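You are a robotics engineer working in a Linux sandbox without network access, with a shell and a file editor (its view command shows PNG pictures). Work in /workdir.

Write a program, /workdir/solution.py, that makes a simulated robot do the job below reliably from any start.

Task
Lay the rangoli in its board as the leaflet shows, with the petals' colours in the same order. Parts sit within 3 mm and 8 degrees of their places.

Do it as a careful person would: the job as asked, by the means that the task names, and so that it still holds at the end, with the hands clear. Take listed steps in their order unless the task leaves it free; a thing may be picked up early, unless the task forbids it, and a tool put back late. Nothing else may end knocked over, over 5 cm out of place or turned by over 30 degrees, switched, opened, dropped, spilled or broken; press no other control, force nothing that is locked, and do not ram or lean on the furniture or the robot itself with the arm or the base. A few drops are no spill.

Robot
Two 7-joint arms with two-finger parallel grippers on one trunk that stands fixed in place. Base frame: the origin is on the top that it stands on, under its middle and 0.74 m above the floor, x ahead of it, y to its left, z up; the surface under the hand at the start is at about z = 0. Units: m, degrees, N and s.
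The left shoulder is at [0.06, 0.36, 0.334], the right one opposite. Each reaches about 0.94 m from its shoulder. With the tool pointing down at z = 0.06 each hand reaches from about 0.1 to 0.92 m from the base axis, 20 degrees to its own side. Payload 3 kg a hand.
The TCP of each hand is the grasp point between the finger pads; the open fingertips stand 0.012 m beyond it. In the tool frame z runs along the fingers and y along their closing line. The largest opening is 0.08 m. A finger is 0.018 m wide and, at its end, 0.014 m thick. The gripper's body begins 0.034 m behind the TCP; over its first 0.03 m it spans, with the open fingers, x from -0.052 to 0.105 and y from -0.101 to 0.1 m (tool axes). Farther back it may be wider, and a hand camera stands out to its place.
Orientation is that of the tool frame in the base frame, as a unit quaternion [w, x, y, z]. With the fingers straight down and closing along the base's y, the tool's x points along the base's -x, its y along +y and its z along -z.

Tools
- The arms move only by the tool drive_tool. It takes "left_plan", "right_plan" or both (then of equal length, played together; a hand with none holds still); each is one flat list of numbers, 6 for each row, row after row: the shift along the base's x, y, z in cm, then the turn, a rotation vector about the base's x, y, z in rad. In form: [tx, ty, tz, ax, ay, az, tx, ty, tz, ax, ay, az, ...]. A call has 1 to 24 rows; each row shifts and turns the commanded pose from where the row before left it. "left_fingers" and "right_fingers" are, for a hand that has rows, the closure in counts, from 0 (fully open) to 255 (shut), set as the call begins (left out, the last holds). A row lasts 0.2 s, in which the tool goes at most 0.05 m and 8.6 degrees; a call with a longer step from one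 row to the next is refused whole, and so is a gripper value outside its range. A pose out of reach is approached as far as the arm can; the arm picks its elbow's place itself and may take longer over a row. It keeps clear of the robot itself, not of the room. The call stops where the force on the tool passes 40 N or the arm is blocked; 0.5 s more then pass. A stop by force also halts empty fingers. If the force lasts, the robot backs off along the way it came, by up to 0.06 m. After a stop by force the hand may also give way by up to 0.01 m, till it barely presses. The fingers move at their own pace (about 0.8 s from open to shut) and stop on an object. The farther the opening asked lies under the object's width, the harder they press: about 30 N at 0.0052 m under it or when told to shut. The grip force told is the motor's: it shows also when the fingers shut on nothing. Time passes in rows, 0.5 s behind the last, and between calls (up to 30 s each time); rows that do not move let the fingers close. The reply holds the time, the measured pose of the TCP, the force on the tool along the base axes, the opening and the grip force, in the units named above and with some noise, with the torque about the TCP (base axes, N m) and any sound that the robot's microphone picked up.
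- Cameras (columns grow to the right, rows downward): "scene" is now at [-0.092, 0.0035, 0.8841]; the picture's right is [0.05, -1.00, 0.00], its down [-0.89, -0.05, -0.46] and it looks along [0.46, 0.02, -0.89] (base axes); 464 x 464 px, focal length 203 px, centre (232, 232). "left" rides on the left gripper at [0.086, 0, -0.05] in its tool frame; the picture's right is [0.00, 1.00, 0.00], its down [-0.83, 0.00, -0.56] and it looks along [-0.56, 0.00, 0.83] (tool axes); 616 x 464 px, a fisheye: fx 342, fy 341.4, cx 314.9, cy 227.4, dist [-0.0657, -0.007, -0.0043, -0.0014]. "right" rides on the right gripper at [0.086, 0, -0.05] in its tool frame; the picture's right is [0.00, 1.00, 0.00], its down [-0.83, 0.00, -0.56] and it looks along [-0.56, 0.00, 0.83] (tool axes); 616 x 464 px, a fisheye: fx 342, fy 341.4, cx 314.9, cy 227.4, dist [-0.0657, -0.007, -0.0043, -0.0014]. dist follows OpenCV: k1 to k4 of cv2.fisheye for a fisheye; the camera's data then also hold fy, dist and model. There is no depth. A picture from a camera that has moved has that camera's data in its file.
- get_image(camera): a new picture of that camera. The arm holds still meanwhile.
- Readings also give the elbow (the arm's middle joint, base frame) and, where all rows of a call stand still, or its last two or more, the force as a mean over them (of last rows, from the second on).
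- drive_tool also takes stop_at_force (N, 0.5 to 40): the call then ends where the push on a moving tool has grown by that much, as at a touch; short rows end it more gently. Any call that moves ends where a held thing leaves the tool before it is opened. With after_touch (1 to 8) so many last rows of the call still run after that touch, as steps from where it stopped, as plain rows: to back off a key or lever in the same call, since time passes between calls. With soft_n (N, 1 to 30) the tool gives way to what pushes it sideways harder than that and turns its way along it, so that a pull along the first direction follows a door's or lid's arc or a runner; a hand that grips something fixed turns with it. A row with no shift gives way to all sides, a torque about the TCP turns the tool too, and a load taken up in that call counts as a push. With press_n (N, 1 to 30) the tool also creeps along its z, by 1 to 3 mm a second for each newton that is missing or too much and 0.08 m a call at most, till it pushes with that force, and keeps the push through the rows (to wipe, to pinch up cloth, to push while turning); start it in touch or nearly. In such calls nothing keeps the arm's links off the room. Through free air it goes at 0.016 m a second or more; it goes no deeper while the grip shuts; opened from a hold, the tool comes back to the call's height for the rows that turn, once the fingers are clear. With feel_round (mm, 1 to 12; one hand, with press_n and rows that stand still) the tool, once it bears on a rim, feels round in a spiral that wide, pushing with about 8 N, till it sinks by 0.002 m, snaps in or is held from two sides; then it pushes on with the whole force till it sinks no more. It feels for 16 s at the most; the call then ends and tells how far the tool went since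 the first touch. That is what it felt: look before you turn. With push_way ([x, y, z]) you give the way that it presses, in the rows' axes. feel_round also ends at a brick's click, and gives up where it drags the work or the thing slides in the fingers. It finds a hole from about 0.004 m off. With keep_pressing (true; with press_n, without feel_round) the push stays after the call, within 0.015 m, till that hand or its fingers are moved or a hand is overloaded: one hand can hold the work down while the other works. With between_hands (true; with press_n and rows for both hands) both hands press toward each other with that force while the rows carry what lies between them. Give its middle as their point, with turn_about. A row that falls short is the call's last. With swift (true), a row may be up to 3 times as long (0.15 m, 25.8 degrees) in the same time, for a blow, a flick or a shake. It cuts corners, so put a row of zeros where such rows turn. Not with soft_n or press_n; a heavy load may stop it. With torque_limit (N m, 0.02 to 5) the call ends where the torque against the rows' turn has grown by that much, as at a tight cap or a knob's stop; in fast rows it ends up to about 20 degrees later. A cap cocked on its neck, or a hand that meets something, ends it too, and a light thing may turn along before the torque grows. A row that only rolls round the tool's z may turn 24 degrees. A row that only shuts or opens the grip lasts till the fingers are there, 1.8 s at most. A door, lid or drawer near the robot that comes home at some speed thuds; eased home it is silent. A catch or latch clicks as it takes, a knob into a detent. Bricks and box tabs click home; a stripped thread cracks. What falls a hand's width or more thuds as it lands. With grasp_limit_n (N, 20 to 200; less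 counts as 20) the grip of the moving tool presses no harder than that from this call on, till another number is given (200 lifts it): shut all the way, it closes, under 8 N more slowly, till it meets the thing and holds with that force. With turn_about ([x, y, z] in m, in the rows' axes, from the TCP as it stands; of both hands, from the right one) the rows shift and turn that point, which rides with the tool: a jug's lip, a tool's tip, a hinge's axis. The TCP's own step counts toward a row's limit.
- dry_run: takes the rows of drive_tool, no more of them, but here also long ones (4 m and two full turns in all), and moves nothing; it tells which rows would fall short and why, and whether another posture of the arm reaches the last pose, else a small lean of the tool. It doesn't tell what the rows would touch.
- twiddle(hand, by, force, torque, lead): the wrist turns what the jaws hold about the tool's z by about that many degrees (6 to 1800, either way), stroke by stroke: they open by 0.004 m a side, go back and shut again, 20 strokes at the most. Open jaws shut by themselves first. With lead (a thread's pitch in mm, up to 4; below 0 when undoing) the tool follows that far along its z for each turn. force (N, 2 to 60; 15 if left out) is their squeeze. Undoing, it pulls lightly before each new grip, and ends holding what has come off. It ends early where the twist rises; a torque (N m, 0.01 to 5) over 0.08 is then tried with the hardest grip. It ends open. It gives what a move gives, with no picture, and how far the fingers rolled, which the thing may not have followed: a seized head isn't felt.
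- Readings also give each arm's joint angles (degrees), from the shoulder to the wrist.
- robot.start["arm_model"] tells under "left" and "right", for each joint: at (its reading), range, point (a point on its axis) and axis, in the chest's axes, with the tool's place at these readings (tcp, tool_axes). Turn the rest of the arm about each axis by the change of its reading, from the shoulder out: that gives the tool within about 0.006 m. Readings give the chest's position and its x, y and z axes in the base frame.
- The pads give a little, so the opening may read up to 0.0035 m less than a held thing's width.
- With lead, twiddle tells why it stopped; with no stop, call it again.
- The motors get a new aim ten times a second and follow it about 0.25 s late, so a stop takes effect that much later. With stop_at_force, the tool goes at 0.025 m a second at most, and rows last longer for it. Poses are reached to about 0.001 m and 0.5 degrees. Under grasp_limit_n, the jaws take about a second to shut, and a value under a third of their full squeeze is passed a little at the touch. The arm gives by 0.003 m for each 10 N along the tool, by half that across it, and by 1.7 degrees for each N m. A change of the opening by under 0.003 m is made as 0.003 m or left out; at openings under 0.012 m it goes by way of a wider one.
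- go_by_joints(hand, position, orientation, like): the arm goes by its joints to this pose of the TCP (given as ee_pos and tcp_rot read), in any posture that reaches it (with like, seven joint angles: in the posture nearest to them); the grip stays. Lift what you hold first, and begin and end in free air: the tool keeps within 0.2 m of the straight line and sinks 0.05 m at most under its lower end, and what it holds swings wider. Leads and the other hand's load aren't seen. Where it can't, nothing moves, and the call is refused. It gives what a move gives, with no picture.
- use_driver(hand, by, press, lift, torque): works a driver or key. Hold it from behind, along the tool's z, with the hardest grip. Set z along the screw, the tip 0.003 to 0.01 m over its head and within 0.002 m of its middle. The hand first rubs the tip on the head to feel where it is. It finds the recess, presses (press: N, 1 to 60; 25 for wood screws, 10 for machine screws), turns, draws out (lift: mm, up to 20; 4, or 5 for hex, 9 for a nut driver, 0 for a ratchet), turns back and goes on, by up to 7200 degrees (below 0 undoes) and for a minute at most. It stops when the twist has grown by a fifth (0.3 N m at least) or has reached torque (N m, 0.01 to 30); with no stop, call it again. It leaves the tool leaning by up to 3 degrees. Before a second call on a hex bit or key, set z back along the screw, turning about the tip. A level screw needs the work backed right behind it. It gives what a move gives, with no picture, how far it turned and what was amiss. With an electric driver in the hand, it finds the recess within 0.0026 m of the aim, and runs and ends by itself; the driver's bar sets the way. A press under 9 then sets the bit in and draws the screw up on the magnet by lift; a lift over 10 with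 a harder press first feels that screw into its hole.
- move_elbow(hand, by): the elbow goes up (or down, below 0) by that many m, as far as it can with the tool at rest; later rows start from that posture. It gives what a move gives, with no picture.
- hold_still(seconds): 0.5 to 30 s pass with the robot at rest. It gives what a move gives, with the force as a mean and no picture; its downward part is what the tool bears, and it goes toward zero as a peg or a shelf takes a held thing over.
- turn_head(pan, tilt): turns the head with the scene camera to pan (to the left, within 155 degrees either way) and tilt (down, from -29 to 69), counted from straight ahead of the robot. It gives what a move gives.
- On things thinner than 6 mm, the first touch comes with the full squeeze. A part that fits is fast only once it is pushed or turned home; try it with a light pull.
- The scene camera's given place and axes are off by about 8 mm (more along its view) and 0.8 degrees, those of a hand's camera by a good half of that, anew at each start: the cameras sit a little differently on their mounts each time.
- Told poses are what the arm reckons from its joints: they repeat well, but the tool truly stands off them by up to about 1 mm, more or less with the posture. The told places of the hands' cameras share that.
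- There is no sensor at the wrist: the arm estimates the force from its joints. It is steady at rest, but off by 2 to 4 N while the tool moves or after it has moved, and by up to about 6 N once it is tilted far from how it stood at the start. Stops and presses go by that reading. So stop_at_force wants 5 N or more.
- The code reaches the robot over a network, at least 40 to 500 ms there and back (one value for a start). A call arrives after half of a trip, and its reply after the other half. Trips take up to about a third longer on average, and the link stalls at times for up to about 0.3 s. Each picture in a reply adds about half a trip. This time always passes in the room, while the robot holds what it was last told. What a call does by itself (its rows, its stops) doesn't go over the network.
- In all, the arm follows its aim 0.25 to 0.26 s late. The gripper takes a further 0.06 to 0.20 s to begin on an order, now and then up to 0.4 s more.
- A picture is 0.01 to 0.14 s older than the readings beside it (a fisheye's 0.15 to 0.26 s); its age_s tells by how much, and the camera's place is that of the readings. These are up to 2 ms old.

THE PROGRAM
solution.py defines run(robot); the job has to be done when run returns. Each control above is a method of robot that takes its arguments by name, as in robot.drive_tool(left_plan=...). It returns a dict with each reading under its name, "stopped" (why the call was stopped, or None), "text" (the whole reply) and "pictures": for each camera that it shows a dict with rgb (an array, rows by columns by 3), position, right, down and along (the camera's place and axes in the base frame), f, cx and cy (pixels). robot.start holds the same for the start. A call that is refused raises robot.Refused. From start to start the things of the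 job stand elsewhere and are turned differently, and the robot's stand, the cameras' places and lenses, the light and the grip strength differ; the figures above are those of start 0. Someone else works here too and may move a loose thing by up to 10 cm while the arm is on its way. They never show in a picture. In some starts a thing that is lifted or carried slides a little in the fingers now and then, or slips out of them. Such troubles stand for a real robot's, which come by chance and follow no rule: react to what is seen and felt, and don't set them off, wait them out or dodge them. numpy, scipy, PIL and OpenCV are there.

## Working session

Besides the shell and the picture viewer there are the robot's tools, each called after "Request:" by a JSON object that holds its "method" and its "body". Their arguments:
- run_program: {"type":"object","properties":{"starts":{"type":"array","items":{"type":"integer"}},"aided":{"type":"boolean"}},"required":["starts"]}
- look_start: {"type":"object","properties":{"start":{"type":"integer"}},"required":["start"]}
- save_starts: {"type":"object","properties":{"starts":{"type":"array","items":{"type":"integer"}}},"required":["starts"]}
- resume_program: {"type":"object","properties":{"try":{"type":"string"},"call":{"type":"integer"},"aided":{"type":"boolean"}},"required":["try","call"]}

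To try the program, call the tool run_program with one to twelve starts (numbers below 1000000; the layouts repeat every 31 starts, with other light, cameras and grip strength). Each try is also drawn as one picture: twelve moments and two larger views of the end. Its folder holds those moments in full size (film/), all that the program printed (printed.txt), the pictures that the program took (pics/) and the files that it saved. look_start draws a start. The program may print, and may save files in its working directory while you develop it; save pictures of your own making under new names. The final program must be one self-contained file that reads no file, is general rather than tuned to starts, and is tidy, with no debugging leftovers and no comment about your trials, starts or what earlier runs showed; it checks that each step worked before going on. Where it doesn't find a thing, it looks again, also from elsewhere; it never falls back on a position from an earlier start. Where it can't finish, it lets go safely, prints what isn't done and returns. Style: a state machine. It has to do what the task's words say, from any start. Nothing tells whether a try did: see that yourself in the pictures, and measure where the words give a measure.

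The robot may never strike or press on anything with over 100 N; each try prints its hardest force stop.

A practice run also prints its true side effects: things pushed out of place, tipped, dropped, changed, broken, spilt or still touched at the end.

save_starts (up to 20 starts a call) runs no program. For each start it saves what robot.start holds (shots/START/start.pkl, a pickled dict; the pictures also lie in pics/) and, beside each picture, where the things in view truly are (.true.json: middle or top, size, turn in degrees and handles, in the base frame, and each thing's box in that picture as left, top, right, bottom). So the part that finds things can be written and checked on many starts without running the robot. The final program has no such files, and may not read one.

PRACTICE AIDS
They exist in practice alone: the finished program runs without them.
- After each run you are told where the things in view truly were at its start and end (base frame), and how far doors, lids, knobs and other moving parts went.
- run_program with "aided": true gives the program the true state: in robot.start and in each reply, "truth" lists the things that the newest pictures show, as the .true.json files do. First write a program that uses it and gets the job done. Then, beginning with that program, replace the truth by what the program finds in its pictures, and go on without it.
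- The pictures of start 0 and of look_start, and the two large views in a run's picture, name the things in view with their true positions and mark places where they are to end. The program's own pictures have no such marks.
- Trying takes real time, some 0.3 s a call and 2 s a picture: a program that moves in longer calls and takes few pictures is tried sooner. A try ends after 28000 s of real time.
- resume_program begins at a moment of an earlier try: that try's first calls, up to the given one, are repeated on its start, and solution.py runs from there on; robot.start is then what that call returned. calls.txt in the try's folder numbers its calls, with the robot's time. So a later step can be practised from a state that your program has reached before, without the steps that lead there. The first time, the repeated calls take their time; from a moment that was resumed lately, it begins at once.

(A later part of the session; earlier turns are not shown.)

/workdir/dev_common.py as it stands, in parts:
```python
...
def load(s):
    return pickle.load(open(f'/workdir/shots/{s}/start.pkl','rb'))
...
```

```bash
cd /workdir && cat src/d_view.py src/g_parts.py
```

```text
# ---------------------------------------------------------------- pictures

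class View:
    """A picture with its camera. For a hand camera, `clear` leaves out the hand and the dark corners."""

    def __init__(self, picture, hand=None, tool=None, opening=FULL_OPENING):
        u, _, v = np.linalg.svd(np.array([picture[axis] for axis in ("right", "down", "along")], float).T)
        self.told = join(np.array(picture["position"], float), u @ v)
        self.focal = np.array([picture["f"], picture.get("fy", picture["f"])])
        self.centre = np.array([picture["cx"], picture["cy"]])
        self.distortion = np.array(picture["dist"], float) if picture.get("model") == "fisheye" else None
        self.raw = np.asarray(picture["rgb"], np.float32)
        self.hand, self.tool, self.opening = hand, tool, opening
        self.correct(np.eye(4), 1)

    def correct(self, mount_error, gains):
        """Applies what is known of the camera's seat on its mount and of its colour cast."""
        self.frame, self.rgb, self.paints = self.told @ mount_error, self.raw * np.float32(gains), {}
        self.clear = np.full(self.rgb.shape[:2], self.hand is None, np.uint8)
        if self.hand:
            cv2.circle(self.clear, self.centre.round().astype(int), int(0.9 * self.focal[0]), 1, -1)
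            self.clear[:4] = self.clear[-4:] = 0
            balls = hand_balls(self.opening)
            balls = balls[(np.abs(balls[:, 0]) < 0.02) & (balls[:, 2] > -0.06)]
            centres = carry(self.tool, balls[:, :3])
            for pixel, radius in zip(self.project(centres), (balls[:, 3] + 0.003) * self.scale(centres)):
                cv2.circle(self.clear, pixel.round().astype(int), int(radius), 0, -1)
        return self

    def paint(self, colour):
        if colour not in self.paints:
            self.paints[colour] = cv2.GaussianBlur(np.maximum(paint(self.rgb, colour), 0), (0, 0), 0.6)
        return self.paints[colour]

    @property
    def place(self):
        return self.frame[:3, 3]

    def scale(self, points):
        """Pixels for a metre at these points."""
        return self.focal[0] / np.linalg.norm(points - self.place, axis=-1)

    def project(self, points, frame=None):
        frame = self.frame if frame is None else frame
        local = (points - frame[:3, 3]) @ frame[:3, :3]
        if self.distortion is None:
            return self.centre + self.focal * local[..., :2] / np.maximum(local[..., 2:], 1e-3)
        off_axis = np.hypot(local[..., :1], local[..., 1:2]) + 1e-9
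        angle = np.minimum(np.arctan2(off_axis, local[..., 2:]), 1.4)
        bent = angle * np.polyval([*self.distortion[::-1], 1], angle ** 2)
        return self.centre + self.focal * local[..., :2] * bent / off_axis

    def ground(self, pixels, height):
        """Where the rays of pixels come down to a height."""
        flat = (np.reshape(pixels, (-1, 1, 2)) - self.centre) / self.focal
        if self.distortion is not None:
            flat = cv2.fisheye.undistortPoints(flat, np.eye(3), self.distortion)
        rays = np.column_stack([flat[:, 0], np.ones(len(flat))]) @ self.frame[:3, :3].T
        return self.place + rays * (height - self.place[2]) / np.minimum(rays[:, 2:], -1e-3)

    def sample(self, image, points, frame=None):
        return read_pixels(image, self.project(points, frame))

    def sees(self, points, world, frame=None):
        """Whether points lie in the clear part of the picture, with nothing known in between."""
        place = (self.frame if frame is None else frame)[:3, 3]
        between = points[..., None, :] + np.linspace(0, 0.8, 9)[:, None] * (place - points)[..., None, :]
        columns = [(*shoulder[:2], 0.07, 0.42) for shoulder in SHOULDER.values()]
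        gap = np.minimum(to_trunk(between), to_posts(between, columns))
        if world.leaflet is not None:
            gap = np.minimum(gap, world.to_leaflet(between))
        return (self.sample(self.clear, points, frame) > 0) & (gap.min(-1) > 0.003)


def read_pixels(image, pixels):
    """Interpolated values of an image at pixels of any shape; 0 outside it."""
    flat = pixels.reshape(-1, 2).astype(np.float32)
    padded = np.vstack([flat, np.zeros((1000 - len(flat) % 1000, 2), np.float32)]).reshape(-1, 1000, 2)
    values = cv2.remap(image, padded, None, cv2.INTER_LINEAR).reshape(-1, *image.shape[2:])
    return values[:len(flat)].reshape(pixels.shape[:-1] + image.shape[2:])


# ---------------------------------------------------------------- finding the parts

class Marks:
    """Level contours of a part that show in a picture.

    Each is given with the range of slopes in which it shows: how far the camera stands out beyond it, over its height.
    It is either the edge of the part's colour or a white line on it.
    """

    def __init__(self, *contours):
        self.points = np.vstack([points for points, _, _ in contours])
        self.along = np.vstack([np.roll(points, -1, 0) - np.roll(points, 1, 0) for points, _, _ in contours])
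        self.along /= np.linalg.norm(self.along, axis=1, keepdims=True)
        self.outward = np.cross(self.along, [0, 0, 1])
        self.slopes = np.array([slopes for points, slopes, _ in contours for _ in points])
        self.line = np.array([kind == "line" for points, _, kind in contours for _ in points])

    def showing(self, view, frames):
        to_camera = carry(np.linalg.inv(frames), view.place[None]) - self.points
        slope = (to_camera * self.outward).sum(-1) / np.maximum(to_camera[..., 2], 0.003)
        behind_rim = (np.abs(frames[..., 2, 3:] - RIM_TOP) < 0.014) & (self.points[:, 2] < 0.006)
        return (slope > self.slopes[:, 0]) & (slope < self.slopes[:, 1]) & ~behind_rim


NEAR_SIDE, FAR_SIDE, FAR_IF_STEEP, ALL_ROUND = (0.02, np.inf), (-np.inf, 0.02), (-0.6, 0.02), (-np.inf, np.inf)
MARKS = {
    LARGE: Marks((teardrop(0.02885, 0.0197, 0.0201, 36, 1.0, -0.0007), ALL_ROUND, "line"),
                 (teardrop(0.0336, 0.0244, 0.0042, 36, 0.88), NEAR_SIDE, "edge"),
                 (teardrop(0.0336, 0.0242, 0.0182, 36, 0.88), FAR_IF_STEEP, "edge")),
    SMALL: Marks((teardrop(0.0162, 0.0106, 0.0202, 32, 1.05, -0.0008), ALL_ROUND, "line"),
                 (teardrop(0.0207, 0.0151, 0.0041, 32, 0.89), NEAR_SIDE, "edge"),
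                 (teardrop(0.0206, 0.0146, 0.019, 32, 0.89), FAR_IF_STEEP, "edge")),
    DISH: Marks((circle(0.0259, 0.0018, 48), NEAR_SIDE, "edge"), (circle(0.026, 0.0198, 48), FAR_SIDE, "edge"),
                (circle(0.0197, 0.0198, 20)[::-1], ALL_ROUND, "edge")),
    LIGHT: Marks((circle(0.0186, 0.0019, 32), NEAR_SIDE, "edge"), (circle(0.0184, 0.0172, 48), ALL_ROUND, "edge"))}
LYING = np.array([0.005, 0.005, 0.0001, 10, 0.1, 0.1])      # what a part's pose may be off by, for adjust()
PERCHED = np.array([0.005, 0.005, 0.002, 10, 4, 4])
HELD = np.array([0.004, 0.004, 0.0015, 8, 3, 3])


def likeliest(view, shape, colour, frames):
    """The few of many poses at which a part covers its colour best and its marks stand out."""
    marks = MARKS[shape]
    inner, outer = (view.project(carry(frames, marks.points + np.where(marks.line, *by)[:, None] * marks.outward))
                    for by in ((0, -0.002), (-0.003, 0.0025)))
    own, white = ([read_pixels(view.paint(name), pixels) for pixels in (inner, outer)] for name in (colour, "white"))
    shown = read_pixels(view.clear, inner) * read_pixels(view.clear, outer)
    edges = marks.showing(view, frames) & ~marks.line
    level = np.percentile(own[0], 95) + 1e-6
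    covered = np.minimum(np.where(marks.line, own[1], own[0]) / level, 0.4)
    contrast = edges * (own[0] - own[1]) / level + marks.line * (white[0] - white[1]) / np.percentile(white[0], 95)
    frames = frames[np.argsort(-(shown * (contrast + 1.5 * covered)).sum(1))]
    for _ in range(3):
        if len(frames):
            yield frames[0]
            frames = frames[np.linalg.norm(carry(frames, marks.points) - carry(frames[0], marks.points), axis=-1).max(1) > 0.006]


def trace(view, shape, colour, frame, reach):
    """Looks for a part's marks across their expected places.

    Returns the marks in view, the pixels where they were found, the directions looked in, and their strengths.
    """
    marks = MARKS[shape]
    points = carry(frame, marks.points)
    pixels = view.project(points)
    across = (view.project(carry(frame, marks.points + 1e-4 * marks.along)) - pixels) @ [[0, 1], [-1, 0]]
    across /= np.linalg.norm(across, axis=1, keepdims=True)
    scale = view.scale(frame[:3, 3])
    width = max(0.0009 * scale, 1.2)
    steps = np.linspace(-1, 1, 21) * max(reach * scale, 1.5)

    def profile(image, shift):
        return read_pixels(image, pixels[:, None] + (steps + shift)[:, None] * across[:, None])

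    own, white = view.paint(colour), view.paint("white")
    response = np.where(marks.line[:, None],
                        profile(white, 0) - (profile(white, 1.7 * width) + profile(white, -1.7 * width)) / 2,
                        profile(own, -width) - profile(own, width))
    weights = np.clip(response - 0.7 * response.max(1, keepdims=True), 1e-9, None)
    found = pixels + (weights @ steps / weights.sum(1))[:, None] * across
    shown = marks.showing(view, frame) & profile(view.clear, 0)[:, 5:-5].all(1)
    return shown, found, across, response.max(1)


def refine(view, shape, colour, start, spread):
    """A part's pose near a good guess, and the share of its marks that were found where they belong."""
    marks, frame = MARKS[shape], start
    level = np.percentile(view.sample(view.paint(colour), carry(frame, face_of(shape))), 70)
    for reach in (0.003, 0.002, 0.0012):
        shown, found, across, strength = trace(view, shape, colour, frame, reach)
        used = shown & (strength > 0.1 * level)
        if used.sum() < 12:
            return frame, 0.0

        def misfit(trial):
            return ((view.project(carry(trial, marks.points[used])) - found[used]) * across[used]).sum(-1)

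        frame = adjust(start, misfit, spread)
    close = np.abs(misfit(frame)) < max(0.0006 * view.scale(frame[:3, 3]), 0.7)
    return frame, close.sum() / max(shown.sum(), 0.7 * marks.showing(view, frame).sum())


def face_of(shape):
    """Points on a part's top that are of its own colour."""
    radius = (0.43 if shape is DISH else 0.27) * shape.width
    return circle(radius, shape.height - 0.001, 14) * [shape.length / shape.width, 1, 1]


def shows_colour(view, shape, colour, frame):
    """Whether the picture has a part's colour at this pose; of the tea light, also its flame."""
    points = face_of(shape)
    if shape is LIGHT:
        flame = purity(view.sample(view.rgb, carry(frame, grid([0], [0], [0.022, 0.025, 0.028]))), "yellow")
        return flame.max() > 0.1 and np.median(saturation(view.sample(view.rgb, carry(frame, points)))) < 0.25
    rgb = view.sample(view.rgb, carry(frame, np.vstack([points, points - [0, 0, 0.009]])))
    purities = {name: np.percentile(purity(rgb, name), 70) for name in HUES}
    return max(purities, key=purities.get) == colour and purities[colour] > (0.36 if colour == "red" else 0.15)


def fit_part(view, shape, colour, frames, spread):
    """The part near one of these poses, or None."""
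    best, best_share = None, 0.5
    for start in likeliest(view, shape, colour, frames):
        frame, share = refine(view, shape, colour, start, spread)
        if share > best_share and shows_colour(view, shape, colour, frame):
            best, best_share = Part(shape, colour, frame, np.linalg.norm(frame[:3, 3] - view.place)), share
        if best_share > 0.75:
            break
    if best and shape is DISH:
        turns = pose(yaw=np.arange(-15, 15, 1.5))
        turn = turns[view.sample(view.paint("yellow"), carry(best.frame @ turns, DISH_DOTS)).sum(1).argmax()]
        exact = fit_dots(view, "yellow", DISH_DOTS, best.frame @ turn, spread, 6)
        if exact is not None:
            best.frame = exact @ turn.T
    return best


def well_seen(view, world, points):
    offsets = view.place - points
    distance = np.linalg.norm(offsets, axis=-1)
    return (distance < 0.48) & (offsets[..., 2] > np.minimum(0.5, 2.2 * distance) * distance) & view.sees(points, world)


def overlooks(view, world, points, frame):
    """Whether parts at these points show whole and plainly when the view's camera is at a pose."""
    offsets = frame[:3, 3] - points
    distance = np.linalg.norm(offsets, axis=-1)
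    inner = cv2.erode(view.clear, np.ones((41, 41), np.uint8), borderValue=0)
    return ((distance < 0.44) & (offsets[:, 2] > 0.6 * distance)
            & (view.sample(inner, points, frame) > 0) & view.sees(points, world, frame))


def plan_beneath(view, height, step):
    """A level raster of points round the camera."""
    steps = np.arange(-0.48, 0.48, step)
    return (grid(steps, steps, [height]) + [*view.place[:2], 0]).reshape(len(steps), len(steps), 3)


def blobs(view, world, shape, colour):
    """Places where a patch of about a part's size and colour shows, with the strongest first."""
    cells = plan_beneath(view, 0.011, 0.004)
    cells[np.linalg.norm(cells[..., :2] - world.board[:2, 3], axis=-1) < BOARD_RADIUS, 2] += BOARD_TOP
    pixels = view.project(cells)
    own = cv2.morphologyEx(read_pixels(view.paint(colour), pixels), cv2.MORPH_CLOSE, np.ones((5, 5)))
    core, around = (cv2.GaussianBlur(own, (0, 0), share * shape.width / 0.004) for share in (0.4, 0.9))
    strength = (core - around) / (cv2.GaussianBlur(read_pixels(view.rgb, pixels).max(-1), (0, 0), 2) + 40)
    peaks = (strength > 0.04) & (strength == cv2.dilate(strength, np.ones((7, 7))))
    if shape is LIGHT:
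        peaks &= cv2.dilate(purity(read_pixels(view.rgb, pixels), "yellow"), np.ones((9, 9))) > 0.1
    places = cells[peaks][np.argsort(-strength[peaks])]
    return places[well_seen(view, world, places) & (np.linalg.norm(places - world.board[:3, 3], axis=1) < 0.75)]


def fit_standing(view, world, shape, colour, near, span, turn):
    """A part that stands on the table or on the board near a pose, or None."""
    foot = world.foot_height(near[:3, 3], shape)
    changes = spread_of((span, span, 0, 0 if shape.round else turn), (0.0035, 0.0035, 1, 12))
    return fit_part(view, shape, colour, levelled(near, foot) @ pose(*changes.T), PERCHED if foot else LYING)


def fit_held(view, part, in_hand):
    """The pose in the tool frame at which a held part shows, near a given one or farther off; or None."""
    for spans in ((0, 0, 0, 0, 0), (0.009, 0.003, 0.006, 12, 32)):
        slides = pose(*spread_of(spans, (0.003, 0.003, 0.003, 6, 8)).T)
        held = fit_part(view, part.shape, part.colour, view.tool @ slides @ in_hand, HELD)
        if held:
            return np.linalg.inv(view.tool) @ held.frame
    return None


def slide_of(view, shape, first, second):
    """How far apart two poses of a held part show in the picture."""
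    spine = grid(np.array([-0.5, 0.5]) * (shape.length - shape.width), [0], [0, shape.height])
    before, after = (view.project(carry(view.tool @ in_hand, spine)) for in_hand in (first, second))
    return np.linalg.norm(after - before, axis=1).max() / view.scale(view.tool[:3, 3])


def hidden_by(view, points, parts):
    """Whether parts stand between points and the camera."""
    towards = (view.place - points) / (view.place[2] - points[:, 2:])
    rays = points + np.linspace(0.001, 0.04, 9)[:, None, None] * towards
    return to_posts(rays, [post for part in parts for post in part.posts()]).min(0) < 0


def take_in(view, world, kinds):
    """Brings the world's parts up to date with a picture. Returns those that it shows."""
    seen = []
    for part in list(world.parts):
        face = carry(part.frame, face_of(part.shape)) + [0, 0, 0.003]
        others = [other for other in world.parts if other is not part]
        covered = part.shape is DISH and any(apart(other.frame, part.frame) < 0.01 for other in others)
        if covered or (well_seen(view, world, face) & ~hidden_by(view, face, others)).mean() < 0.7:
            continue
        fresh = fit_standing(view, world, part.shape, part.colour, part.frame, 0.007, 24)
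        if fresh:
            seen.append(part)
            if fresh.seen_from < 1.1 * part.seen_from or apart(fresh.frame, part.frame) > 0.002 + 0.012 * fresh.seen_from:
                part.frame, part.seen_from = fresh.frame, fresh.seen_from
        elif not shows_colour(view, part.shape, part.colour, part.frame):
            world.parts.remove(part)
    for shape, colour in kinds:
        for place in blobs(view, world, shape, colour):
            known = [part for part in world.parts if part in seen or part.seen_from < 0.8 * np.linalg.norm(place - view.place)]
            if hidden_by(view, place[None], [part for part in known if shape is not LIGHT or part.shape is not DISH])[0]:
                continue
            middle = view.ground(view.project(place), world.foot_height(place, shape) + 0.011)[0]
            fresh = fit_standing(view, world, shape, colour, pose(*middle), 0.0175, 174)
            if fresh:
                same = [part for part in world.parts if part.shape is shape and apart(part.frame, fresh.frame) < 0.8 * shape.width]
                if not any(part in seen for part in same):
                    world.parts = [part for part in world.parts if part not in same] + [fresh]
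                    seen.append(fresh)
    return seen


def spot_mug(view, world):
    """The middle of the mug's dark rim, or None."""
    cells = plan_beneath(view, MUG_HEIGHT, 0.0025)
    brightness = view.sample(view.paint("white"), cells)
    around = cv2.morphologyEx(brightness, cv2.MORPH_CLOSE, np.ones((5, 5)))
    lines = np.minimum(5 * (around - brightness) / (around + 20), 1) * view.sample(view.clear, cells)
    radii = np.linalg.norm(spread_of((0.05, 0.05), (0.0025, 0.0025)), axis=1).reshape(41, 41)
    rim, inside = np.exp(-((radii - MUG_RADIUS) / 0.0015) ** 2), radii < MUG_RADIUS - 0.008
    scores = cv2.filter2D(lines, -1, rim / rim.sum() - 2 * inside / inside.sum())
    places = cells[scores > 0.43][np.argsort(-scores[scores > 0.43])]
    places = places[view.sees(places, world) & (np.linalg.norm(places - world.board[:3, 3], axis=1) > 2 * BOARD_RADIUS)]
    return places[0] if len(places) else None


def looks_bare(view, world, spots):
    """Whether the table shows nothing but its even top round these spots."""
    brightness = view.sample(view.paint("white"), spots[:, None] + spread_of((0.04, 0.04, 0), (0.01, 0.01, 1)))
    low, high = np.percentile(brightness, (3, 97), axis=1)
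    return well_seen(view, world, spots) & (low > 0.7 * high)
```

```bash
cd /workdir && cat dev_run.py dev_plan.py dev_sub.py dev_log.py dev_held.py dev_data.py dev_probe.py
```

```text
import sys,time,contextlib,traceback,pickle
sys.path.insert(0,'/workdir')
import rangoli
from rangoli import *
from dev_plan import parts_from
from dev_log import Logged
np.set_printoptions(precision=3,suppress=True,linewidth=200)
def things(R):
    T=R.truth
    return (T['things'] if isinstance(T,dict) else T) or []
def nearest(R,part,frame):
    c=[p for p in parts_from(things(R)) if (p.shape,p.colour)==(part.shape,part.colour)]
    return min(c,key=lambda p:apart(p.frame,frame)) if c else None
def diff(p,frame,shape):
    return '%s %s'%(((frame-p.frame)[:3,3]*1000).round(1), '' if shape.round else round(wrap(yaw_of(frame)-yaw_of(p.frame)),1)) if p else 'none'
def traced(job,R):
    state=job.stand_back; t0=time.time()
    while state:
        name=state.__name__; R.tag=name; e=job.errand; n=len(R.log)-1
        if name=='approach': print(f'[{n}] {time.time()-t0:.0f}s',e.part,e.part.frame[:2,3],e.hand,'->',e.slot or e.goal[:2,3],'tilt',round(180-lean_of(e.pick.tool)),e.pick_joints.round())
        elif name not in('grasp','bring','align','lower','release','check','choose'): print(f'[{n}] {time.time()-t0:.0f}s',name)
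        looks=job.looks
        try: nxt=state()
        except (GiveUp,R.Refused) as t:
            print('GIVING UP',t); nxt=None if state==job.finish else job.finish
        if name=='calibrate':
            print('     mounts',[(m[:3,3]*1000).round(1) for m,_ in job.cameras.values()],'board',job.world.board[:2,3])
        if name=='survey': print('     mug',job.world.mug,'bare',job.bare.sum(),'parts',len(job.world.parts))
        if R.truth:
            if name=='approach' and nxt==job.grasp: print('     seen-true',diff(nearest(R,e.part,e.part.frame),e.part.frame,e.part.shape))
            if name=='align' and job.held:
                f=job.arms.tool(job.hand)@np.linalg.inv(job.held.on_part); print('     held-true',diff(nearest(R,e.part,f),f,e.part.shape),'lean %.1f'%lean_of(f),'target-nominal',((job.target@np.linalg.inv(job.held.on_part)-e.goal)[:3,3]*1000).round(1) if job.target is not None else '')
        if name=='align' and job.looks is not looks: print('     SLID',((job.looks-looks)[:3,3]*1000).round(1),Rotation.from_matrix((job.looks@np.linalg.inv(looks))[:3,:3]).as_euler('ZYX',degrees=True).round(1))
        if name=='lower': print('     down',((job.arms.tool(job.hand)-job.target)[:3,3]*1000).round(1),job.arms.reading[job.hand+'_contact_force'])
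        state=nxt
    print('clock',job.arms.reading['clock'],'calls',len(R.log),'setbacks',job.setbacks,f'{time.time()-t0:.0f}s')
def run(robot):
    R=Logged(robot)
    with open('out.txt','w',buffering=1) as f, contextlib.redirect_stdout(f):
        try: traced(Job(R),R)
        except BaseException: traceback.print_exc(file=f)
        finally: R.save()
    print(''.join(open('out.txt').readlines()[-2:]))
import sys,time
from dev_common import truth,load
from rangoli import *
np.set_printoptions(precision=3,suppress=True,linewidth=200)
def parts_from(T):
    out=[]
    for t in T:
        n=t['name']; c=t['centre']
        if 'petal' in n: sh=LARGE if 'large' in n else SMALL; col=n.split()[1]
        elif 'dish' in n: sh,col=DISH,'red'
        elif 'light' in n: sh,col=LIGHT,'white'
        else: continue
        out.append(Part(sh,col,pose(c[0],c[1],t['foot_top_z'][0],yaw=t['yaw'])))
    return out
def world_from(T):
    w=World(); w.unknown_below=0
    for t in T:
        c=t['centre']
        if t['name']=='rangoli board': w.board=pose(c[0],c[1],0,yaw=wrap(t['yaw'],60))
        if t['name']=='leaflet': w.leaflet=pose(c[0],c[1],0,yaw=wrap(t['yaw']+90,180))@pose(x=-LEAFLET_DEPTH/2)
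        if 'mug' in t['name']: w.mug=np.array([c[0],c[1]+.016,.08])
    w.parts=parts_from(T); return w
def slots_std():
    S=[Slot(DISH,'red',pose(z=BOARD_TOP)),Slot(LIGHT,'white',pose(z=BOARD_TOP+DISH_FLOOR))]
    for k in range(6): S.append(Slot(SMALL,['green','yellow'][k%2],pose(yaw=-60*k)@pose(x=SMALL.ring,z=BOARD_TOP)))
    for k in range(6): S.append(Slot(LARGE,['orange','pink','blue'][k%3],pose(yaw=30-60*k)@pose(x=LARGE.ring,z=BOARD_TOP)))
    return S
if __name__=='__main__':
  print(tool_pose('right',PARKED))
  for s in map(int,sys.argv[1:]):
    w=world_from(truth(s)); S=slots_std(); done=[]; w.mug=w.mug if w.mug is not None else np.array([.68,w.board[1,3]+.53,.08]); J={h:PARKED.copy() for h in HANDS}; P=Planner(w,lambda h:J[h]); hand='right'
    spots=grid(np.arange(.1,.66,.02),np.arange(-.7,.7,.02)); spots=spots[np.linalg.norm(spots-w.board[:2,3],axis=1)<.38]; log=[]; t0=time.time()
    for sh in LAYING_ORDER:
        while True:
            todo=[p for p in w.parts if p.shape is sh and p not in done]
            if not todo: break
            es=[e for p in todo if (e:=P.laying(p,S,hand))]
            if not es:
                es=[e for p in todo if (e:=P.shifting(p,S,spots))]
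            if not es:
                print('  STUCK',[(str(p),p.frame[:2,3],round(yaw_of(p.frame))) for p in todo]); w.parts=[p for p in w.parts if p not in todo]; break
            e=min(es,key=lambda e:e.cost)
            if e.hand!=hand: J[hand]=PARKED.copy()
            hand=e.hand
            r1=P.route(hand,e.pick_joints,e.pick.opening); J[hand]=e.pick_joints
            if e.part.shape.round: G=[Grip(pose(yaw=y)@e.pick.grip.on_part,e.pick.grip.width,0) for y in range(0,360,15)]
            else: G=[e.pick.grip]
            R=[r for g in G if (r:=P.place_reach(hand,e.part,g,e.goal))]
            q=min(((c+joint_distance(j,J[hand]),tuple(j)) for r in R for c,j in zip(r.costs,r.joints)))[1]; q=np.array(q)
            b=e.part.balls(); b[:,:3]=carry(np.linalg.inv(e.pick.grip.on_part),b[:,:3])
            w.parts.remove(e.part); r2=P.route(hand,q,e.pick.grip.width,b); w.parts.append(e.part)
            zmax=0
            if r2:
                for a,b2 in zip([J[hand]]+r2,r2): zmax=max(zmax,tool_pose(hand,np.linspace(a,b2,10))[:,2,3].max())
            J[hand]=q
            tilt=round(180-lean_of(e.pick.tool))
            if not e.slot or not r1 or not r2 or e.cost>5 or zmax>.16: print('   ',e.part,e.part.frame[:2,3],hand,'slot' if e.slot else e.goal[:2,3],'tilt',tilt,'cost %.1f'%e.cost,e.pick_joints.round(),r1 and len(r1),r2 and len(r2),'zmax %.2f'%zmax)
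            log.append(hand[0].upper() if e.slot else hand[0])
            e.part.frame=e.goal
            if e.slot: done.append(e.part); S.remove(e.slot)
    print(s,''.join(log),round(time.time()-t0,1),flush=True)
def sub(f,a,b):
    f='/workdir/src/'+f if not f.startswith('dev') else '/workdir/'+f
    s=open(f).read(); assert s.count(a)==1,(f,s.count(a),a); open(f,'w').write(s.replace(a,b))
def between(f,a,b,new):
    f='/workdir/src/'+f if not f.startswith('dev') else '/workdir/'+f
    s=open(f).read(); i=s.index(a); j=s.index(b,i); open(f,'w').write(s[:i]+new+s[j:])
import pickle,time,numpy as np
class Logged:
    """records every call and reply"""
    def __init__(s,robot,verbose=True):
        s._r=robot; s.start=robot.start; s.Refused=robot.Refused; s.log=[('start',{},robot.start)]; s.truth=robot.start.get('truth'); s.verbose=verbose; s.tag=None
    def __getattr__(s,name):
        f=getattr(s._r,name)
        def call(**kw):
            try: r=f(**kw)
            except s.Refused as e:
                s.log.append((name,kw,('refused',str(e)))); print('   REFUSED',name,kw.get('hand'),np.round(kw.get('position',0),3),np.round(kw.get('like',0)),str(e)[:200]); raise
            if r.get('truth'): s.truth=r['truth']
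            r=dict(r); r['tag']=s.tag
            s.log.append((name,kw,r))
            if r.get('stopped'): print('   STOPPED',name,r['stopped'][:75])
            if name=='dry_run' and 'short' in r['text']: print('   DRY',r['text'][:300])
            if name=='go_by_joints':
                d=np.abs(np.array(r[kw['hand']+'_joint angles'])-kw['like']).max()
                if d>8: print('   posture off by',round(d),np.round(kw['like']),r[kw['hand']+'_joint angles'])
            return r
        return call
    def save(s): pickle.dump(s.log,open('log.pkl','wb'))
from dev_data import *
import os
def tool_of(r,c):
    w,x,y,z=r[c+'_tcp_rot']; return join(np.array(r[c+'_ee_pos']),Rotation.from_quat([x,y,z,w]).as_matrix())
def mounted(run):
    V=shots(run); s=int(run.split('start')[1]); w=world_from(truth(s%31 if not os.path.exists(f'shots/{s}') else s)); f=f'runs/{run}/mount3.pkl'
    if not os.path.exists(f):
        M={}
        for h in HANDS:
            seen=[(v,b) for v in V if v.hand==h and v.tag in('calibrate','board') and (b:=locate_board(v,w.board,.05)) is not None]
            M[h]=calibrate(seen,w.board)[0],colour_gains(seen)
        pickle.dump(M,open(f,'wb'))
    M=pickle.load(open(f,'rb'))
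    for v in V:
        if v.hand: v.correct(*M[v.hand])
    return w,V
def records(run):
    """(approach view, grasp tool, held view, part seen at the approach, true held part)"""
    w,V=mounted(run); L=pickle.load(open(f'runs/{run}/log.pkl','rb')); out=[]
    for k,v in enumerate(V):
        if v.tag in('align','hover') and V[k-1].tag in('approach','pick'):
            a=V[k-1]; h=v.hand
            g=[r for n,kw,r in L[a.i:v.i] if n=='drive_tool' and kw.get(h+'_fingers')==255][0]; G=tool_of(g,h)
            p=min(parts_from(a.truth),key=lambda p:apart(p.frame,G))
            if p.frame[2,3]>.005: continue
            fit=fit_standing(a,w,p.shape,p.colour,p.frame,.004,12)
            t=min(parts_from(v.truth),key=lambda q:np.linalg.norm((q.frame-v.tool)[:3,3]))
            if fit: out.append((a,G,v,fit,t))
    return w,out
def six(T):
    return np.r_[T[:3,3]*1000,Rotation.from_matrix(T[:3,:3]).as_euler('ZYX',degrees=True)]
if __name__=='__main__':
  np.set_printoptions(precision=1,suppress=True,linewidth=200,sign=' ',floatmode='fixed')
  for run in runs(*sys.argv[1:]):
    w,R=records(run); print(run)
    for a,G,v,p,t in sorted(R,key=lambda r:r[3].shape.name):
        blind=np.linalg.inv(G)@p.frame
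        held=fit_held(v,p,Grip(np.linalg.inv(blind),0,0))
        if not held: print('  none',p); continue
        inhand=np.linalg.inv(v.tool)@held.frame
        true=(np.linalg.inv(v.tool)@t.frame)[:3,3]*1000
        print('  %-5s %-20s %s'%(v.hand,p,'tip-to-cam' if blind[0,0]>0 else 'tip-away  '),'blind',blind[:3,3]*1000,'true-blind',true-blind[:3,3]*1000,'fit-blind',(inhand-blind)[:3,3]*1000,six(inhand@np.linalg.inv(blind))[3:])
import pickle,glob,sys
from dev_plan import *
from dev_common import save
def shots(run):
    L=pickle.load(open(f'/workdir/runs/{run}/log.pkl','rb')); last=L[0][2]; out=[]
    for i,(n,kw,r) in enumerate(L):
        if n=='get_image':
            c=kw['camera']; p=r['pictures'][c]
            if c in HANDS:
                w,x,y,z=last[c+'_tcp_rot']; T=join(np.array(last[c+'_ee_pos']),Rotation.from_quat([x,y,z,w]).as_matrix())
                v=View(p,c,T,last[c+'_width'])
            else: v=View(p)
            v.tag=r.get('tag'); t=r.get('truth'); v.truth=(t['things'] if isinstance(t,dict) else t) or []; v.i=i; v.run=run; v.width=last.get(c+'_width'); out.append(v)
        if isinstance(r,dict) and 'left_ee_pos' in r: last=r
    return out
def runs(*pats): return [p.split('/')[-2] for q in pats for p in sorted(glob.glob(f'/workdir/runs/{q}/log.pkl'))]
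def u8(a): return np.clip(a,0,255).astype(np.uint8)
def sheet(name,ims,cols,scale=1):
    ims=[u8(i) for i in ims]
    if scale!=1: ims=[cv2.resize(i,None,fx=scale,fy=scale,interpolation=cv2.INTER_AREA if scale<1 else cv2.INTER_CUBIC) for i in ims]
    while len(ims)%cols: ims.append(ims[0]*0)
    save(name,np.vstack([np.hstack(ims[i:i+cols]) for i in range(0,len(ims),cols)]))
def draw(im,v,P,col=(0,255,0),r=1):
    for p in v.project(np.asarray(P)).reshape(-1,2):
        if abs(p).max()<3000: cv2.circle(im,(int(round(p[0]*8)),int(round(p[1]*8))),int(r*8),col,-1,cv2.LINE_AA,3)
def calibrated(r):
    """views of a run with mount errors from all board-like views, true board yaw convention"""
    import os
    V=shots(r); s=int(r.split('start')[1]); w=world_from(truth(s)); f=f'/workdir/runs/{r}/mount.pkl'
    if not os.path.exists(f):
        M={}
        for h in HANDS:
            seen=[]
            for v in V:
                if v.hand==h and v.tag in('board','hover','final') and len(seen)<9 and np.linalg.norm(v.place[:2]-w.board[:2,3])<.25:
                    b=spot_rims(v,w.board); b=b if b is None else measure_board(v,b)
                    if b is not None: seen.append((v,b@pose(yaw=-60*round((yaw_of(b)-yaw_of(w.board))/60))))
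            M[h]=calibrate(seen,w.board)[0],colour_gains(seen[:3])
        pickle.dump(M,open(f,'wb'))
    M=pickle.load(open(f,'rb'))
    for v in V:
        if v.hand: v.correct(*M[v.hand])
    return w,V
def around(f,span=.009,turn=180,shape=None):
    c=spread_of((span,span,0,0 if shape.round else turn),(.003,.003,1,10))
    return f@pose(*c.T)
def crop(v,p,f,size=150,half=.05,marks=True):
    c=v.project(carry(p.frame,np.array([[0,0,.01]])))[0]; k=size/(2*half*v.scale(p.frame[:3,3])); A=np.array([[k,0,size/2-k*c[0]],[0,k,size/2-k*c[1]]])
    im=u8(cv2.warpAffine(v.rgb,A,(size,size),flags=cv2.INTER_CUBIC)).copy()
    if f is not None:
        m=MARKS[p.shape]
        for q in v.project(carry(f,m.points[m.showing(v,f)]))*k+A[:,2]: cv2.circle(im,(int(q[0]*8),int(q[1]*8)),7,(0,255,255),-1,cv2.LINE_AA,3)
    return im
import sys,pickle,time
sys.path.insert(0,'/workdir')
import rangoli
from rangoli import *
def run(robot):
    A=Arms(robot); job=Job(robot); A=job.arms; job.stand_back(); rng=np.random.default_rng(int(abs(robot.start['left_ee_pos'][0])*1e4)); w=World(); w.unknown_below=0
    out=[]; t0=time.time()
    for hand,op in (('left',.04),('right',.04),('left',.07)):
        job.world.unknown_below=.1
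        q=postures(hand,pose(.3,0,.16)@DOWNWARD); job.travel(hand,q[awkwardness(q).argmin()]); A.fingers(hand,op); n=0
        while n<260:
            kind=rng.choice(3,p=[.55,.3,.15]); c=[SHOULDER[OTHER[hand]][:2],SHOULDER[hand][:2],np.zeros(2)][kind]
            r=rng.uniform(*[(.1,.19),(.1,.21),(.07,.16)][kind]); a=np.radians(rng.uniform(-85,85)); p=c+r*np.array([np.cos(a),np.sin(a)])
            T=pose(*p,.018,yaw=rng.uniform(0,360),pitch=rng.choice([0,0,15,-15,-28,30,45]))@DOWNWARD
            b=hand_balls(op); C=carry(T,b[:,:3]); g=(to_trunk(C)-b[:,3]).min()
            col=(np.hypot(C[:,0]-.06,abs(C[:,1])-.36)-b[:,3]).min()
            if g<0 or col<.065 or (g>.055 and col>.125): continue
            q=postures(hand,T)
            if len(q)<3 or (w.arm_gap(hand,q,PARKED)>-.015).sum()<2: continue
            last=A.aim[hand]; up=raised(T,.06)
            rows=np.r_[(up-last)[:3,3]*100,Rotation.from_matrix(T[:3,:3]@last[:3,:3].T).as_rotvec(),0,0,-6,0,0,0]
            t=robot.dry_run(**{hand+'_plan':rows.tolist()})['text']; out.append((hand,op,kind,T,t,A.joints(OTHER[hand]))); n+=1
        pickle.dump(out,open('probe.pkl','wb'))
    print(time.time()-t0)
```

```bash
cd /workdir && ls runs | tail -20; cat > dev_t.py <<'E'
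import pickle,re,collections
c=collections.Counter()
for s in (0,2,6):
    for h,op,k,T,t,j in pickle.load(open(f'runs/014_start{s}/probe.pkl','rb')):
        c[re.sub(r'[-\d.]+','#',t)[:520]]+=1
for t,n in c.most_common(9): print(n,t,'\n')
E
python3 dev_t.py; grep -n -B3 -A8 -E "STOPPED|REFUSED" runs/013_start25/out.txt | cut -c1-260 | head -60
```

```text
009_start0
010_start0
011_start1
011_start11
011_start18
011_start25
011_start28
011_start4
012_start0
012_start18
012_start4
013_start1
013_start11
013_start18
013_start25
013_start28
013_start4
014_start0
014_start2
014_start6
480 every row is in reach 

352 left hand would fall short: row #, # (row #: the arm would meet the robot's body; short by # m and # degrees; no clear posture reaches the last pose from here; it does with the tool turned by [#, #, #] degrees about the base axes) 

294 left hand would fall short: row #, # (row #: joint # at its end (# is at the shoulder); short by # m and # degrees; no clear posture reaches the last pose from here; it does with the tool turned by [#, #, #] degrees about the base axes) 

213 left hand would fall short: row #, # (row #: joint # at its end (# is at the shoulder); short by # m and # degrees; another posture of the arm reaches the last pose) 

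190 right hand would fall short: row #, # (row #: the arm would meet the robot's body; short by # m and # degrees; no clear posture reaches the last pose from here; it does with the tool turned by [#, #, #] degrees about the base axes) 

140 right hand would fall short: row #, # (row #: joint # at its end (# is at the shoulder); short by # m and # degrees; no clear posture reaches the last pose from here; it does with the tool turned by [#, #, #] degrees about the base axes) 

130 left hand would fall short: row #, # (row #: the arm would meet the robot's body; short by # m and # degrees; another posture of the arm reaches the last pose) 

114 right hand would fall short: row #, # (row #: joint # at its end (# is at the shoulder); short by # m and # degrees; another posture of the arm reaches the last pose) 

64 right hand would fall short: row #, # (row #: the arm would meet the robot's body; short by # m and # degrees; another posture of the arm reaches the last pose) 

69-Laid: the blue large petal at 90 degrees
70-[226] 393s orange large petal [0.29  0.508] left -> orange large petal at 30 degrees tilt 0 [  -1.   17.  -39.  151. -145.  -19.    6.]
71-     seen-true [-0.2  0.2  0. ] -0.5
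72:   REFUSED go_by_joints left [0.426 0.245 0.1  ] [  15.    3.    2.  159.   -0.   18. -166.] it found no way there; nothing moved
73:   REFUSED go_by_joints left [0.462 0.372 0.087] [  9.  10. -21. 155. -70.  -1. -83.] it found no way there; nothing moved
74-     held-true [ 0.1  0.7 -0.8] -0.3 lean 0.4 target-nominal [0.  0.4 0.2]
75-     SLID [ 0.1 -1.2  0.3] [-0.   0.1  0.3]
76-     down [ 0.6  0.1 -0.2] [0.1, -0.2, -0.3]
77-Laid: the orange large petal at 30 degrees
78-[245] 424s blue large petal [0.264 0.659] left -> blue large petal at -90 degrees tilt 0 [-54.   8.  -2. 161.   1.  12.  11.]
79-     seen-true [0.3 0.4 0. ] -0.7
80:   REFUSED go_by_joints left [0.38  0.209 0.095] [ -8.  20.  48. 145. 122. -25. -26.] it found no way there; nothing moved
81-     held-true [0.4 0.8 0.6] -0.5 lean 0.2 target-nominal [0.  0.  0.3]
82-     SLID [-0.   0.6  0.1] [0.1 0.2 0.2]
83-     down [0.2 0.8 0.1] [-0.6, -0.3, -1.0]
84-Laid: the blue large petal at -90 degrees
85-[264] 454s pink large petal [0.409 0.482] left -> pink large petal at 150 degrees tilt 15 [-65.  14.  37. 165. -13.  -8. -30.]
86-   posture off by 15 [-65.  14.  37. 165. -13.  -8. -30.] [-67.6, 14.3, 43.9, 165.7, 2.7, -8.0, -41.4]
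87-     seen-true [-0.1  0.8  0. ] -0.1
88:   REFUSED go_by_joints left [0.284 0.335 0.1  ] [ -81.    5.   57.  166. -135.  -15.   48.] it found no way there; nothing moved
89:   REFUSED go_by_joints left [0.284 0.335 0.1  ] [ -81.    5.   57.  166. -135.  -15.   48.] it found no way there; nothing moved
90:   REFUSED go_by_joints left [0.359 0.327 0.11 ] [ -77.    7.   53.  166. -101.  -13.   26.] it found no way there; nothing moved
91:   STOPPED go_by_joints stopped (left hand): the arm was blocked (arm near the robot's body); the c
92-   posture off by 17 [-75.   8.  51. 166. -83. -13.  15.] [-73.6, 9.6, 49.3, 166.0, -66.7, -11.8, 3.9]
93-There is no way to bring the pink large petal to its place
94-[278] 474s put_back
95-There is no way to bring the pink large petal to its place
96-[278] 474s put_back
97-GIVING UP the pink large petal cannot be put back
98-[278] 474s finish
99:   STOPPED drive_tool stopped in row 13 (left hand): the force on the tool changed by as much as 
100-Not laid: pink large petal at 150 degrees, orange large petal at -150 degrees
101-clock 488.8 calls 284 setbacks 2 483s
```

```bash
cd /workdir && cat src/f_board.py
```

```text
# ---------------------------------------------------------------- finding the board and the leaflet

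HUES = {"red": 0, "orange": 15, "yellow": 44, "green": 133, "blue": 218, "pink": 328}
# The leaflet's six pictures: middle on the page, radius and brightness. The last shows the rangoli from above.
PANELS = np.array([(0.197, 0.138, 0.052, 0.15), (0.197, 0.0, 0.052, 0.5), (0.197, -0.137, 0.052, 0.5),
                   (0.056, 0.139, 0.048, 0.5), (0.073, 0.0, 0.06, 0.15), (0.067, -0.135, 0.054, 0.15)])


def paint(rgb, colour):
    """How strongly pixels show a colour."""
    if colour == "white":
        return rgb.min(-1)
    hue = np.radians(HUES[colour] - np.array([0, 120, 240]))
    return rgb @ np.float32(np.cos(hue)) - 1.5 * np.abs(rgb @ np.float32(np.sin(hue)))


def purity(rgb, colour):
    """The same, whatever the exposure."""
    return paint(rgb, colour) / (rgb.max(-1) + 40)


def saturation(rgb):
    return np.ptp(rgb, axis=-1) / (rgb.max(-1) + 40)


def spread_of(spans, steps):
    """Changes of pose on a grid: spans and steps go with the first arguments of pose()."""
    return grid(*(np.arange(-round(span / step), round(span / step) + 1) * step for span, step in zip(spans, steps)))


def best_match(view, image, points, tones, near, spans, steps):
    """The level pose at which a pattern of points and tones fits an image best, and how well (up to 1)."""
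    spans, steps = np.array(spans, float), np.array(steps, float)
    for _ in range(3):
        frames = pose(*(spread_of(spans, steps) + [*near[:3, 3], yaw_of(near)]).T)
        smooth = cv2.GaussianBlur(image, (0, 0), max(0.4 * steps[0] * view.scale(near[:3, 3]), 0.5))
        pixels = view.project(carry(frames, points))
        shown = read_pixels(view.clear, pixels).astype(float)
        seen, meant = (shown * (values - (shown * values).sum(1, keepdims=True) / (shown.sum(1, keepdims=True) + 1e-9))
                       for values in (read_pixels(smooth, pixels), tones))
        scores = (seen * meant).sum(1) / (np.linalg.norm(seen, axis=1) * np.linalg.norm(meant, axis=1) + 1e-9)
        scores *= np.minimum(shown.mean(1) / 0.5, 1)
        near = frames[scores.argmax()]
        spans, steps = np.where(spans > 0, steps, 0), steps / 3
    return near, scores.max()


def spot_board(view, near, span):
    """The board as a dark red disc, or None. Its turn stays unknown."""
    inner = np.vstack([circle(radius, BOARD_TOP, count) for radius, count in ((0.05, 8), (0.1, 16), (0.138, 32))])
    outer = circle(0.172, 0, 32)
    redness = np.clip(purity(view.rgb, "red"), 0, 0.2)
    board, score = best_match(view, redness, np.vstack([inner, outer]), np.r_[np.ones(len(inner)), np.zeros(len(outer))],
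                              near, (span, span, 0, 0), (0.015, 0.015, 1, 1))
    return board if score > 0.5 else None


def spot_rims(view, near):
    """The board by the white rims of its pockets, or None."""
    def rims(out):
        return np.vstack([circle(0.026 + out, RIM_TOP, 12)]
                         + [carry(pose(yaw=turn + first), teardrop(a + out, b + out, RIM_TOP, count, shift=shape.ring))
                            for shape, first, a, b, count in ((SMALL, 0, 0.021, 0.0156, 8), (LARGE, 30, 0.0335, 0.0247, 12))
                            for turn in range(0, 360, 60)])

    white, dark = rims(0.0035), rims(-0.003)
    board, score = best_match(view, paint(view.rgb, "white"), np.vstack([white, dark]),
                              np.r_[np.ones(len(white)), np.zeros(len(dark))], near,
                              (0.016, 0.016, 0.008, 30), (0.004, 0.004, 0.008, 3))
    return board if score > 0.5 else None


def sight_dots(view, colour, dots, frame):
    """Those of a thing's dots that show near their expected places, and their pixels."""
    patch = spread_of((0.004, 0.004, 0), (0.0005, 0.0005, 1))
    patch = patch[np.linalg.norm(patch, axis=1) < 0.0041]
    places = dots
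    for _ in range(3):
        values = view.sample(view.paint(colour), carry(frame, places[:, None] + patch))
        low, high = np.percentile(values, 30, axis=1), values.max(1)
        weights = np.clip(values - (0.6 * low + 0.4 * high)[:, None], 1e-6, None)
        weights /= weights.sum(1, keepdims=True)
        places = places + weights @ patch
    good = ((weights @ (patch ** 2).sum(1) < 0.0021 ** 2) & (high > 1.4 * low + 8)
            & view.sample(view.clear, carry(frame, places[:, None] + patch / 2)).all(1)
            & (np.linalg.norm(places - dots, axis=1) < 0.005))
    return dots[good], view.project(carry(frame, places[good]))


def adjust(frame, misfit, spread):
    """The pose near `frame` with the least misfit in pixels, outliers aside.

    spread: by how much the arguments of pose() may be expected to change.
    """
    change, step = np.zeros(6), 1e-3
    for _ in range(8):
        trials = misfit(frame @ pose(*((change + step * np.eye(7, 6)) * spread).T)).reshape(7, -1)
        error, slopes = trials[6], (trials[:6] - trials[6]) / step
        weighted = slopes / (1 + (error / max(0.6, 1.5 * np.median(np.abs(error)))) ** 2)
        change -= np.linalg.solve(weighted @ slopes.T + np.eye(6), weighted @ error + change)
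    return frame @ pose(*change * spread)


def fit_dots(view, colour, all_dots, near, spread, fewest):
    """The exact pose of a dotted thing as this camera sees it, or None."""
    frame = near
    for _ in range(2):
        dots, pixels = sight_dots(view, colour, all_dots, frame)
        if len(dots) < fewest:
            return None
        frame = adjust(near, lambda trial: view.project(carry(trial, dots)) - pixels, spread)
    errors = np.linalg.norm(view.project(carry(frame, dots)) - pixels, axis=1)
    return frame if (errors < max(1.2, 0.0006 * view.scale(frame[:3, 3]))).sum() >= fewest else None


def measure_board(view, near):
    fewest = max(0.45 * view.sample(view.clear, carry(near, BOARD_DOTS)).sum(), 10)
    return fit_dots(view, "white", BOARD_DOTS, near, np.array([0.01, 0.01, 0.002, 3, 0.2, 0.2]), fewest)


def locate_board(view, near, span):
    """The board's exact pose within a span of where it was, or None. Of its six like turns, the nearest."""
    board = spot_board(view, levelled(near), span)
    for step in (spot_rims, measure_board):
        board = None if board is None else step(view, board)
    return None if board is None else board @ pose(yaw=-60 * round((yaw_of(board) - yaw_of(near)) / 60))


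def calibrate(views, board):
    """How a hand's camera really sits on its mount, from views of the board out of different directions."""
    spread = np.array([0.005, 0.005, 0.005, 0.5, 0.5, 0.5, 0.02, 0.02, 0.0001, 5])
    board = levelled(board)
    sightings = [(view, *sight_dots(view, "white", BOARD_DOTS, seen)) for view, seen in views]

    def residuals(change):
        mount, place = pose(*(change * spread)[:6]), board @ pose(*(change * spread)[6:])
        return np.concatenate([(view.project(carry(place, dots), view.told @ mount) - pixels).ravel()
                               for view, dots, pixels in sightings] + [change])

    change = least_squares(residuals, np.zeros(10), loss="soft_l1").x * spread
    return pose(*change[:6]), board @ pose(*change[6:])


def spot_leaflet(view, near, spans):
    """The leaflet by its six round pictures, or None."""
    page = grid(np.linspace(0.012, 0.252, 13), np.linspace(-0.2, 0.2, 21), [0])
    inside = np.clip(0.5 + (PANELS[:, 2] - np.linalg.norm(page[:, None, :2] - PANELS[:, :2], axis=-1)) / 0.008, 0, 1)
    leaflet, score = best_match(view, view.rgb[..., 1].copy(), carry(PAGE, page), 1 - inside @ (1 - PANELS[:, 3]),
                                near, spans, (0.02, 0.02, 1, 8))
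    return leaflet if score > 0.6 else None


def read_design(view, leaflet):
    """The slots with the colours that the leaflet's view from above gives them, or None where it is unclear.

    What is up on the page lies along the board's first large pocket.
    """
    middle, radius = leaflet @ PAGE @ pose(*PANELS[-1, :2]), PANELS[-1, 2]
    disc = np.vstack([circle(0.93 * radius, 0, 32), circle(1.07 * radius, 0, 32)])
    frames = middle @ pose(*spread_of((0.012, 0.012, 0.006), (0.001, 0.001, 0.003)).T)
    brightness = view.sample(view.paint("white"), carry(frames, disc))
    middle = frames[(brightness[:, 32:] - brightness[:, :32]).sum(1).argmax()]
    slots = [Slot(DISH, "red", pose(z=BOARD_TOP)), Slot(LIGHT, "white", pose(z=BOARD_TOP + DISH_FLOOR))]
    for shape, first in ((SMALL, 0), (LARGE, 30)):
        patch = grid(np.linspace(-0.3, 0.1, 7) * shape.length, np.linspace(-0.3, 0.3, 7) * shape.width, [0])
        for turn in range(first, 360, 60):
            on_board = pose(yaw=turn) @ pose(x=shape.ring, z=BOARD_TOP)
            points = carry(middle, carry(pose(yaw=-30) @ levelled(on_board), patch) * radius / BOARD_RADIUS)
            rgb = view.sample(view.rgb, points)
            ranking = sorted((np.percentile(purity(rgb, name), 75), name) for name in HUES if name != "red")
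            (second, _), (best, colour) = ranking[-2:]
            if best < max(0.1, 1.3 * second) or not view.sample(view.clear, points).all():
                return None
            slots.append(Slot(shape, colour, on_board))
    return slots


def colour_gains(views):
    """Gains that make the board's white rims neutral in a camera's pictures."""
    ring = circle(0.0295, RIM_TOP, 24)
    white = np.median([view.sample(view.raw, carry(board, ring)) for view, board in views], axis=1).sum(0)
    return white.mean() / white
```

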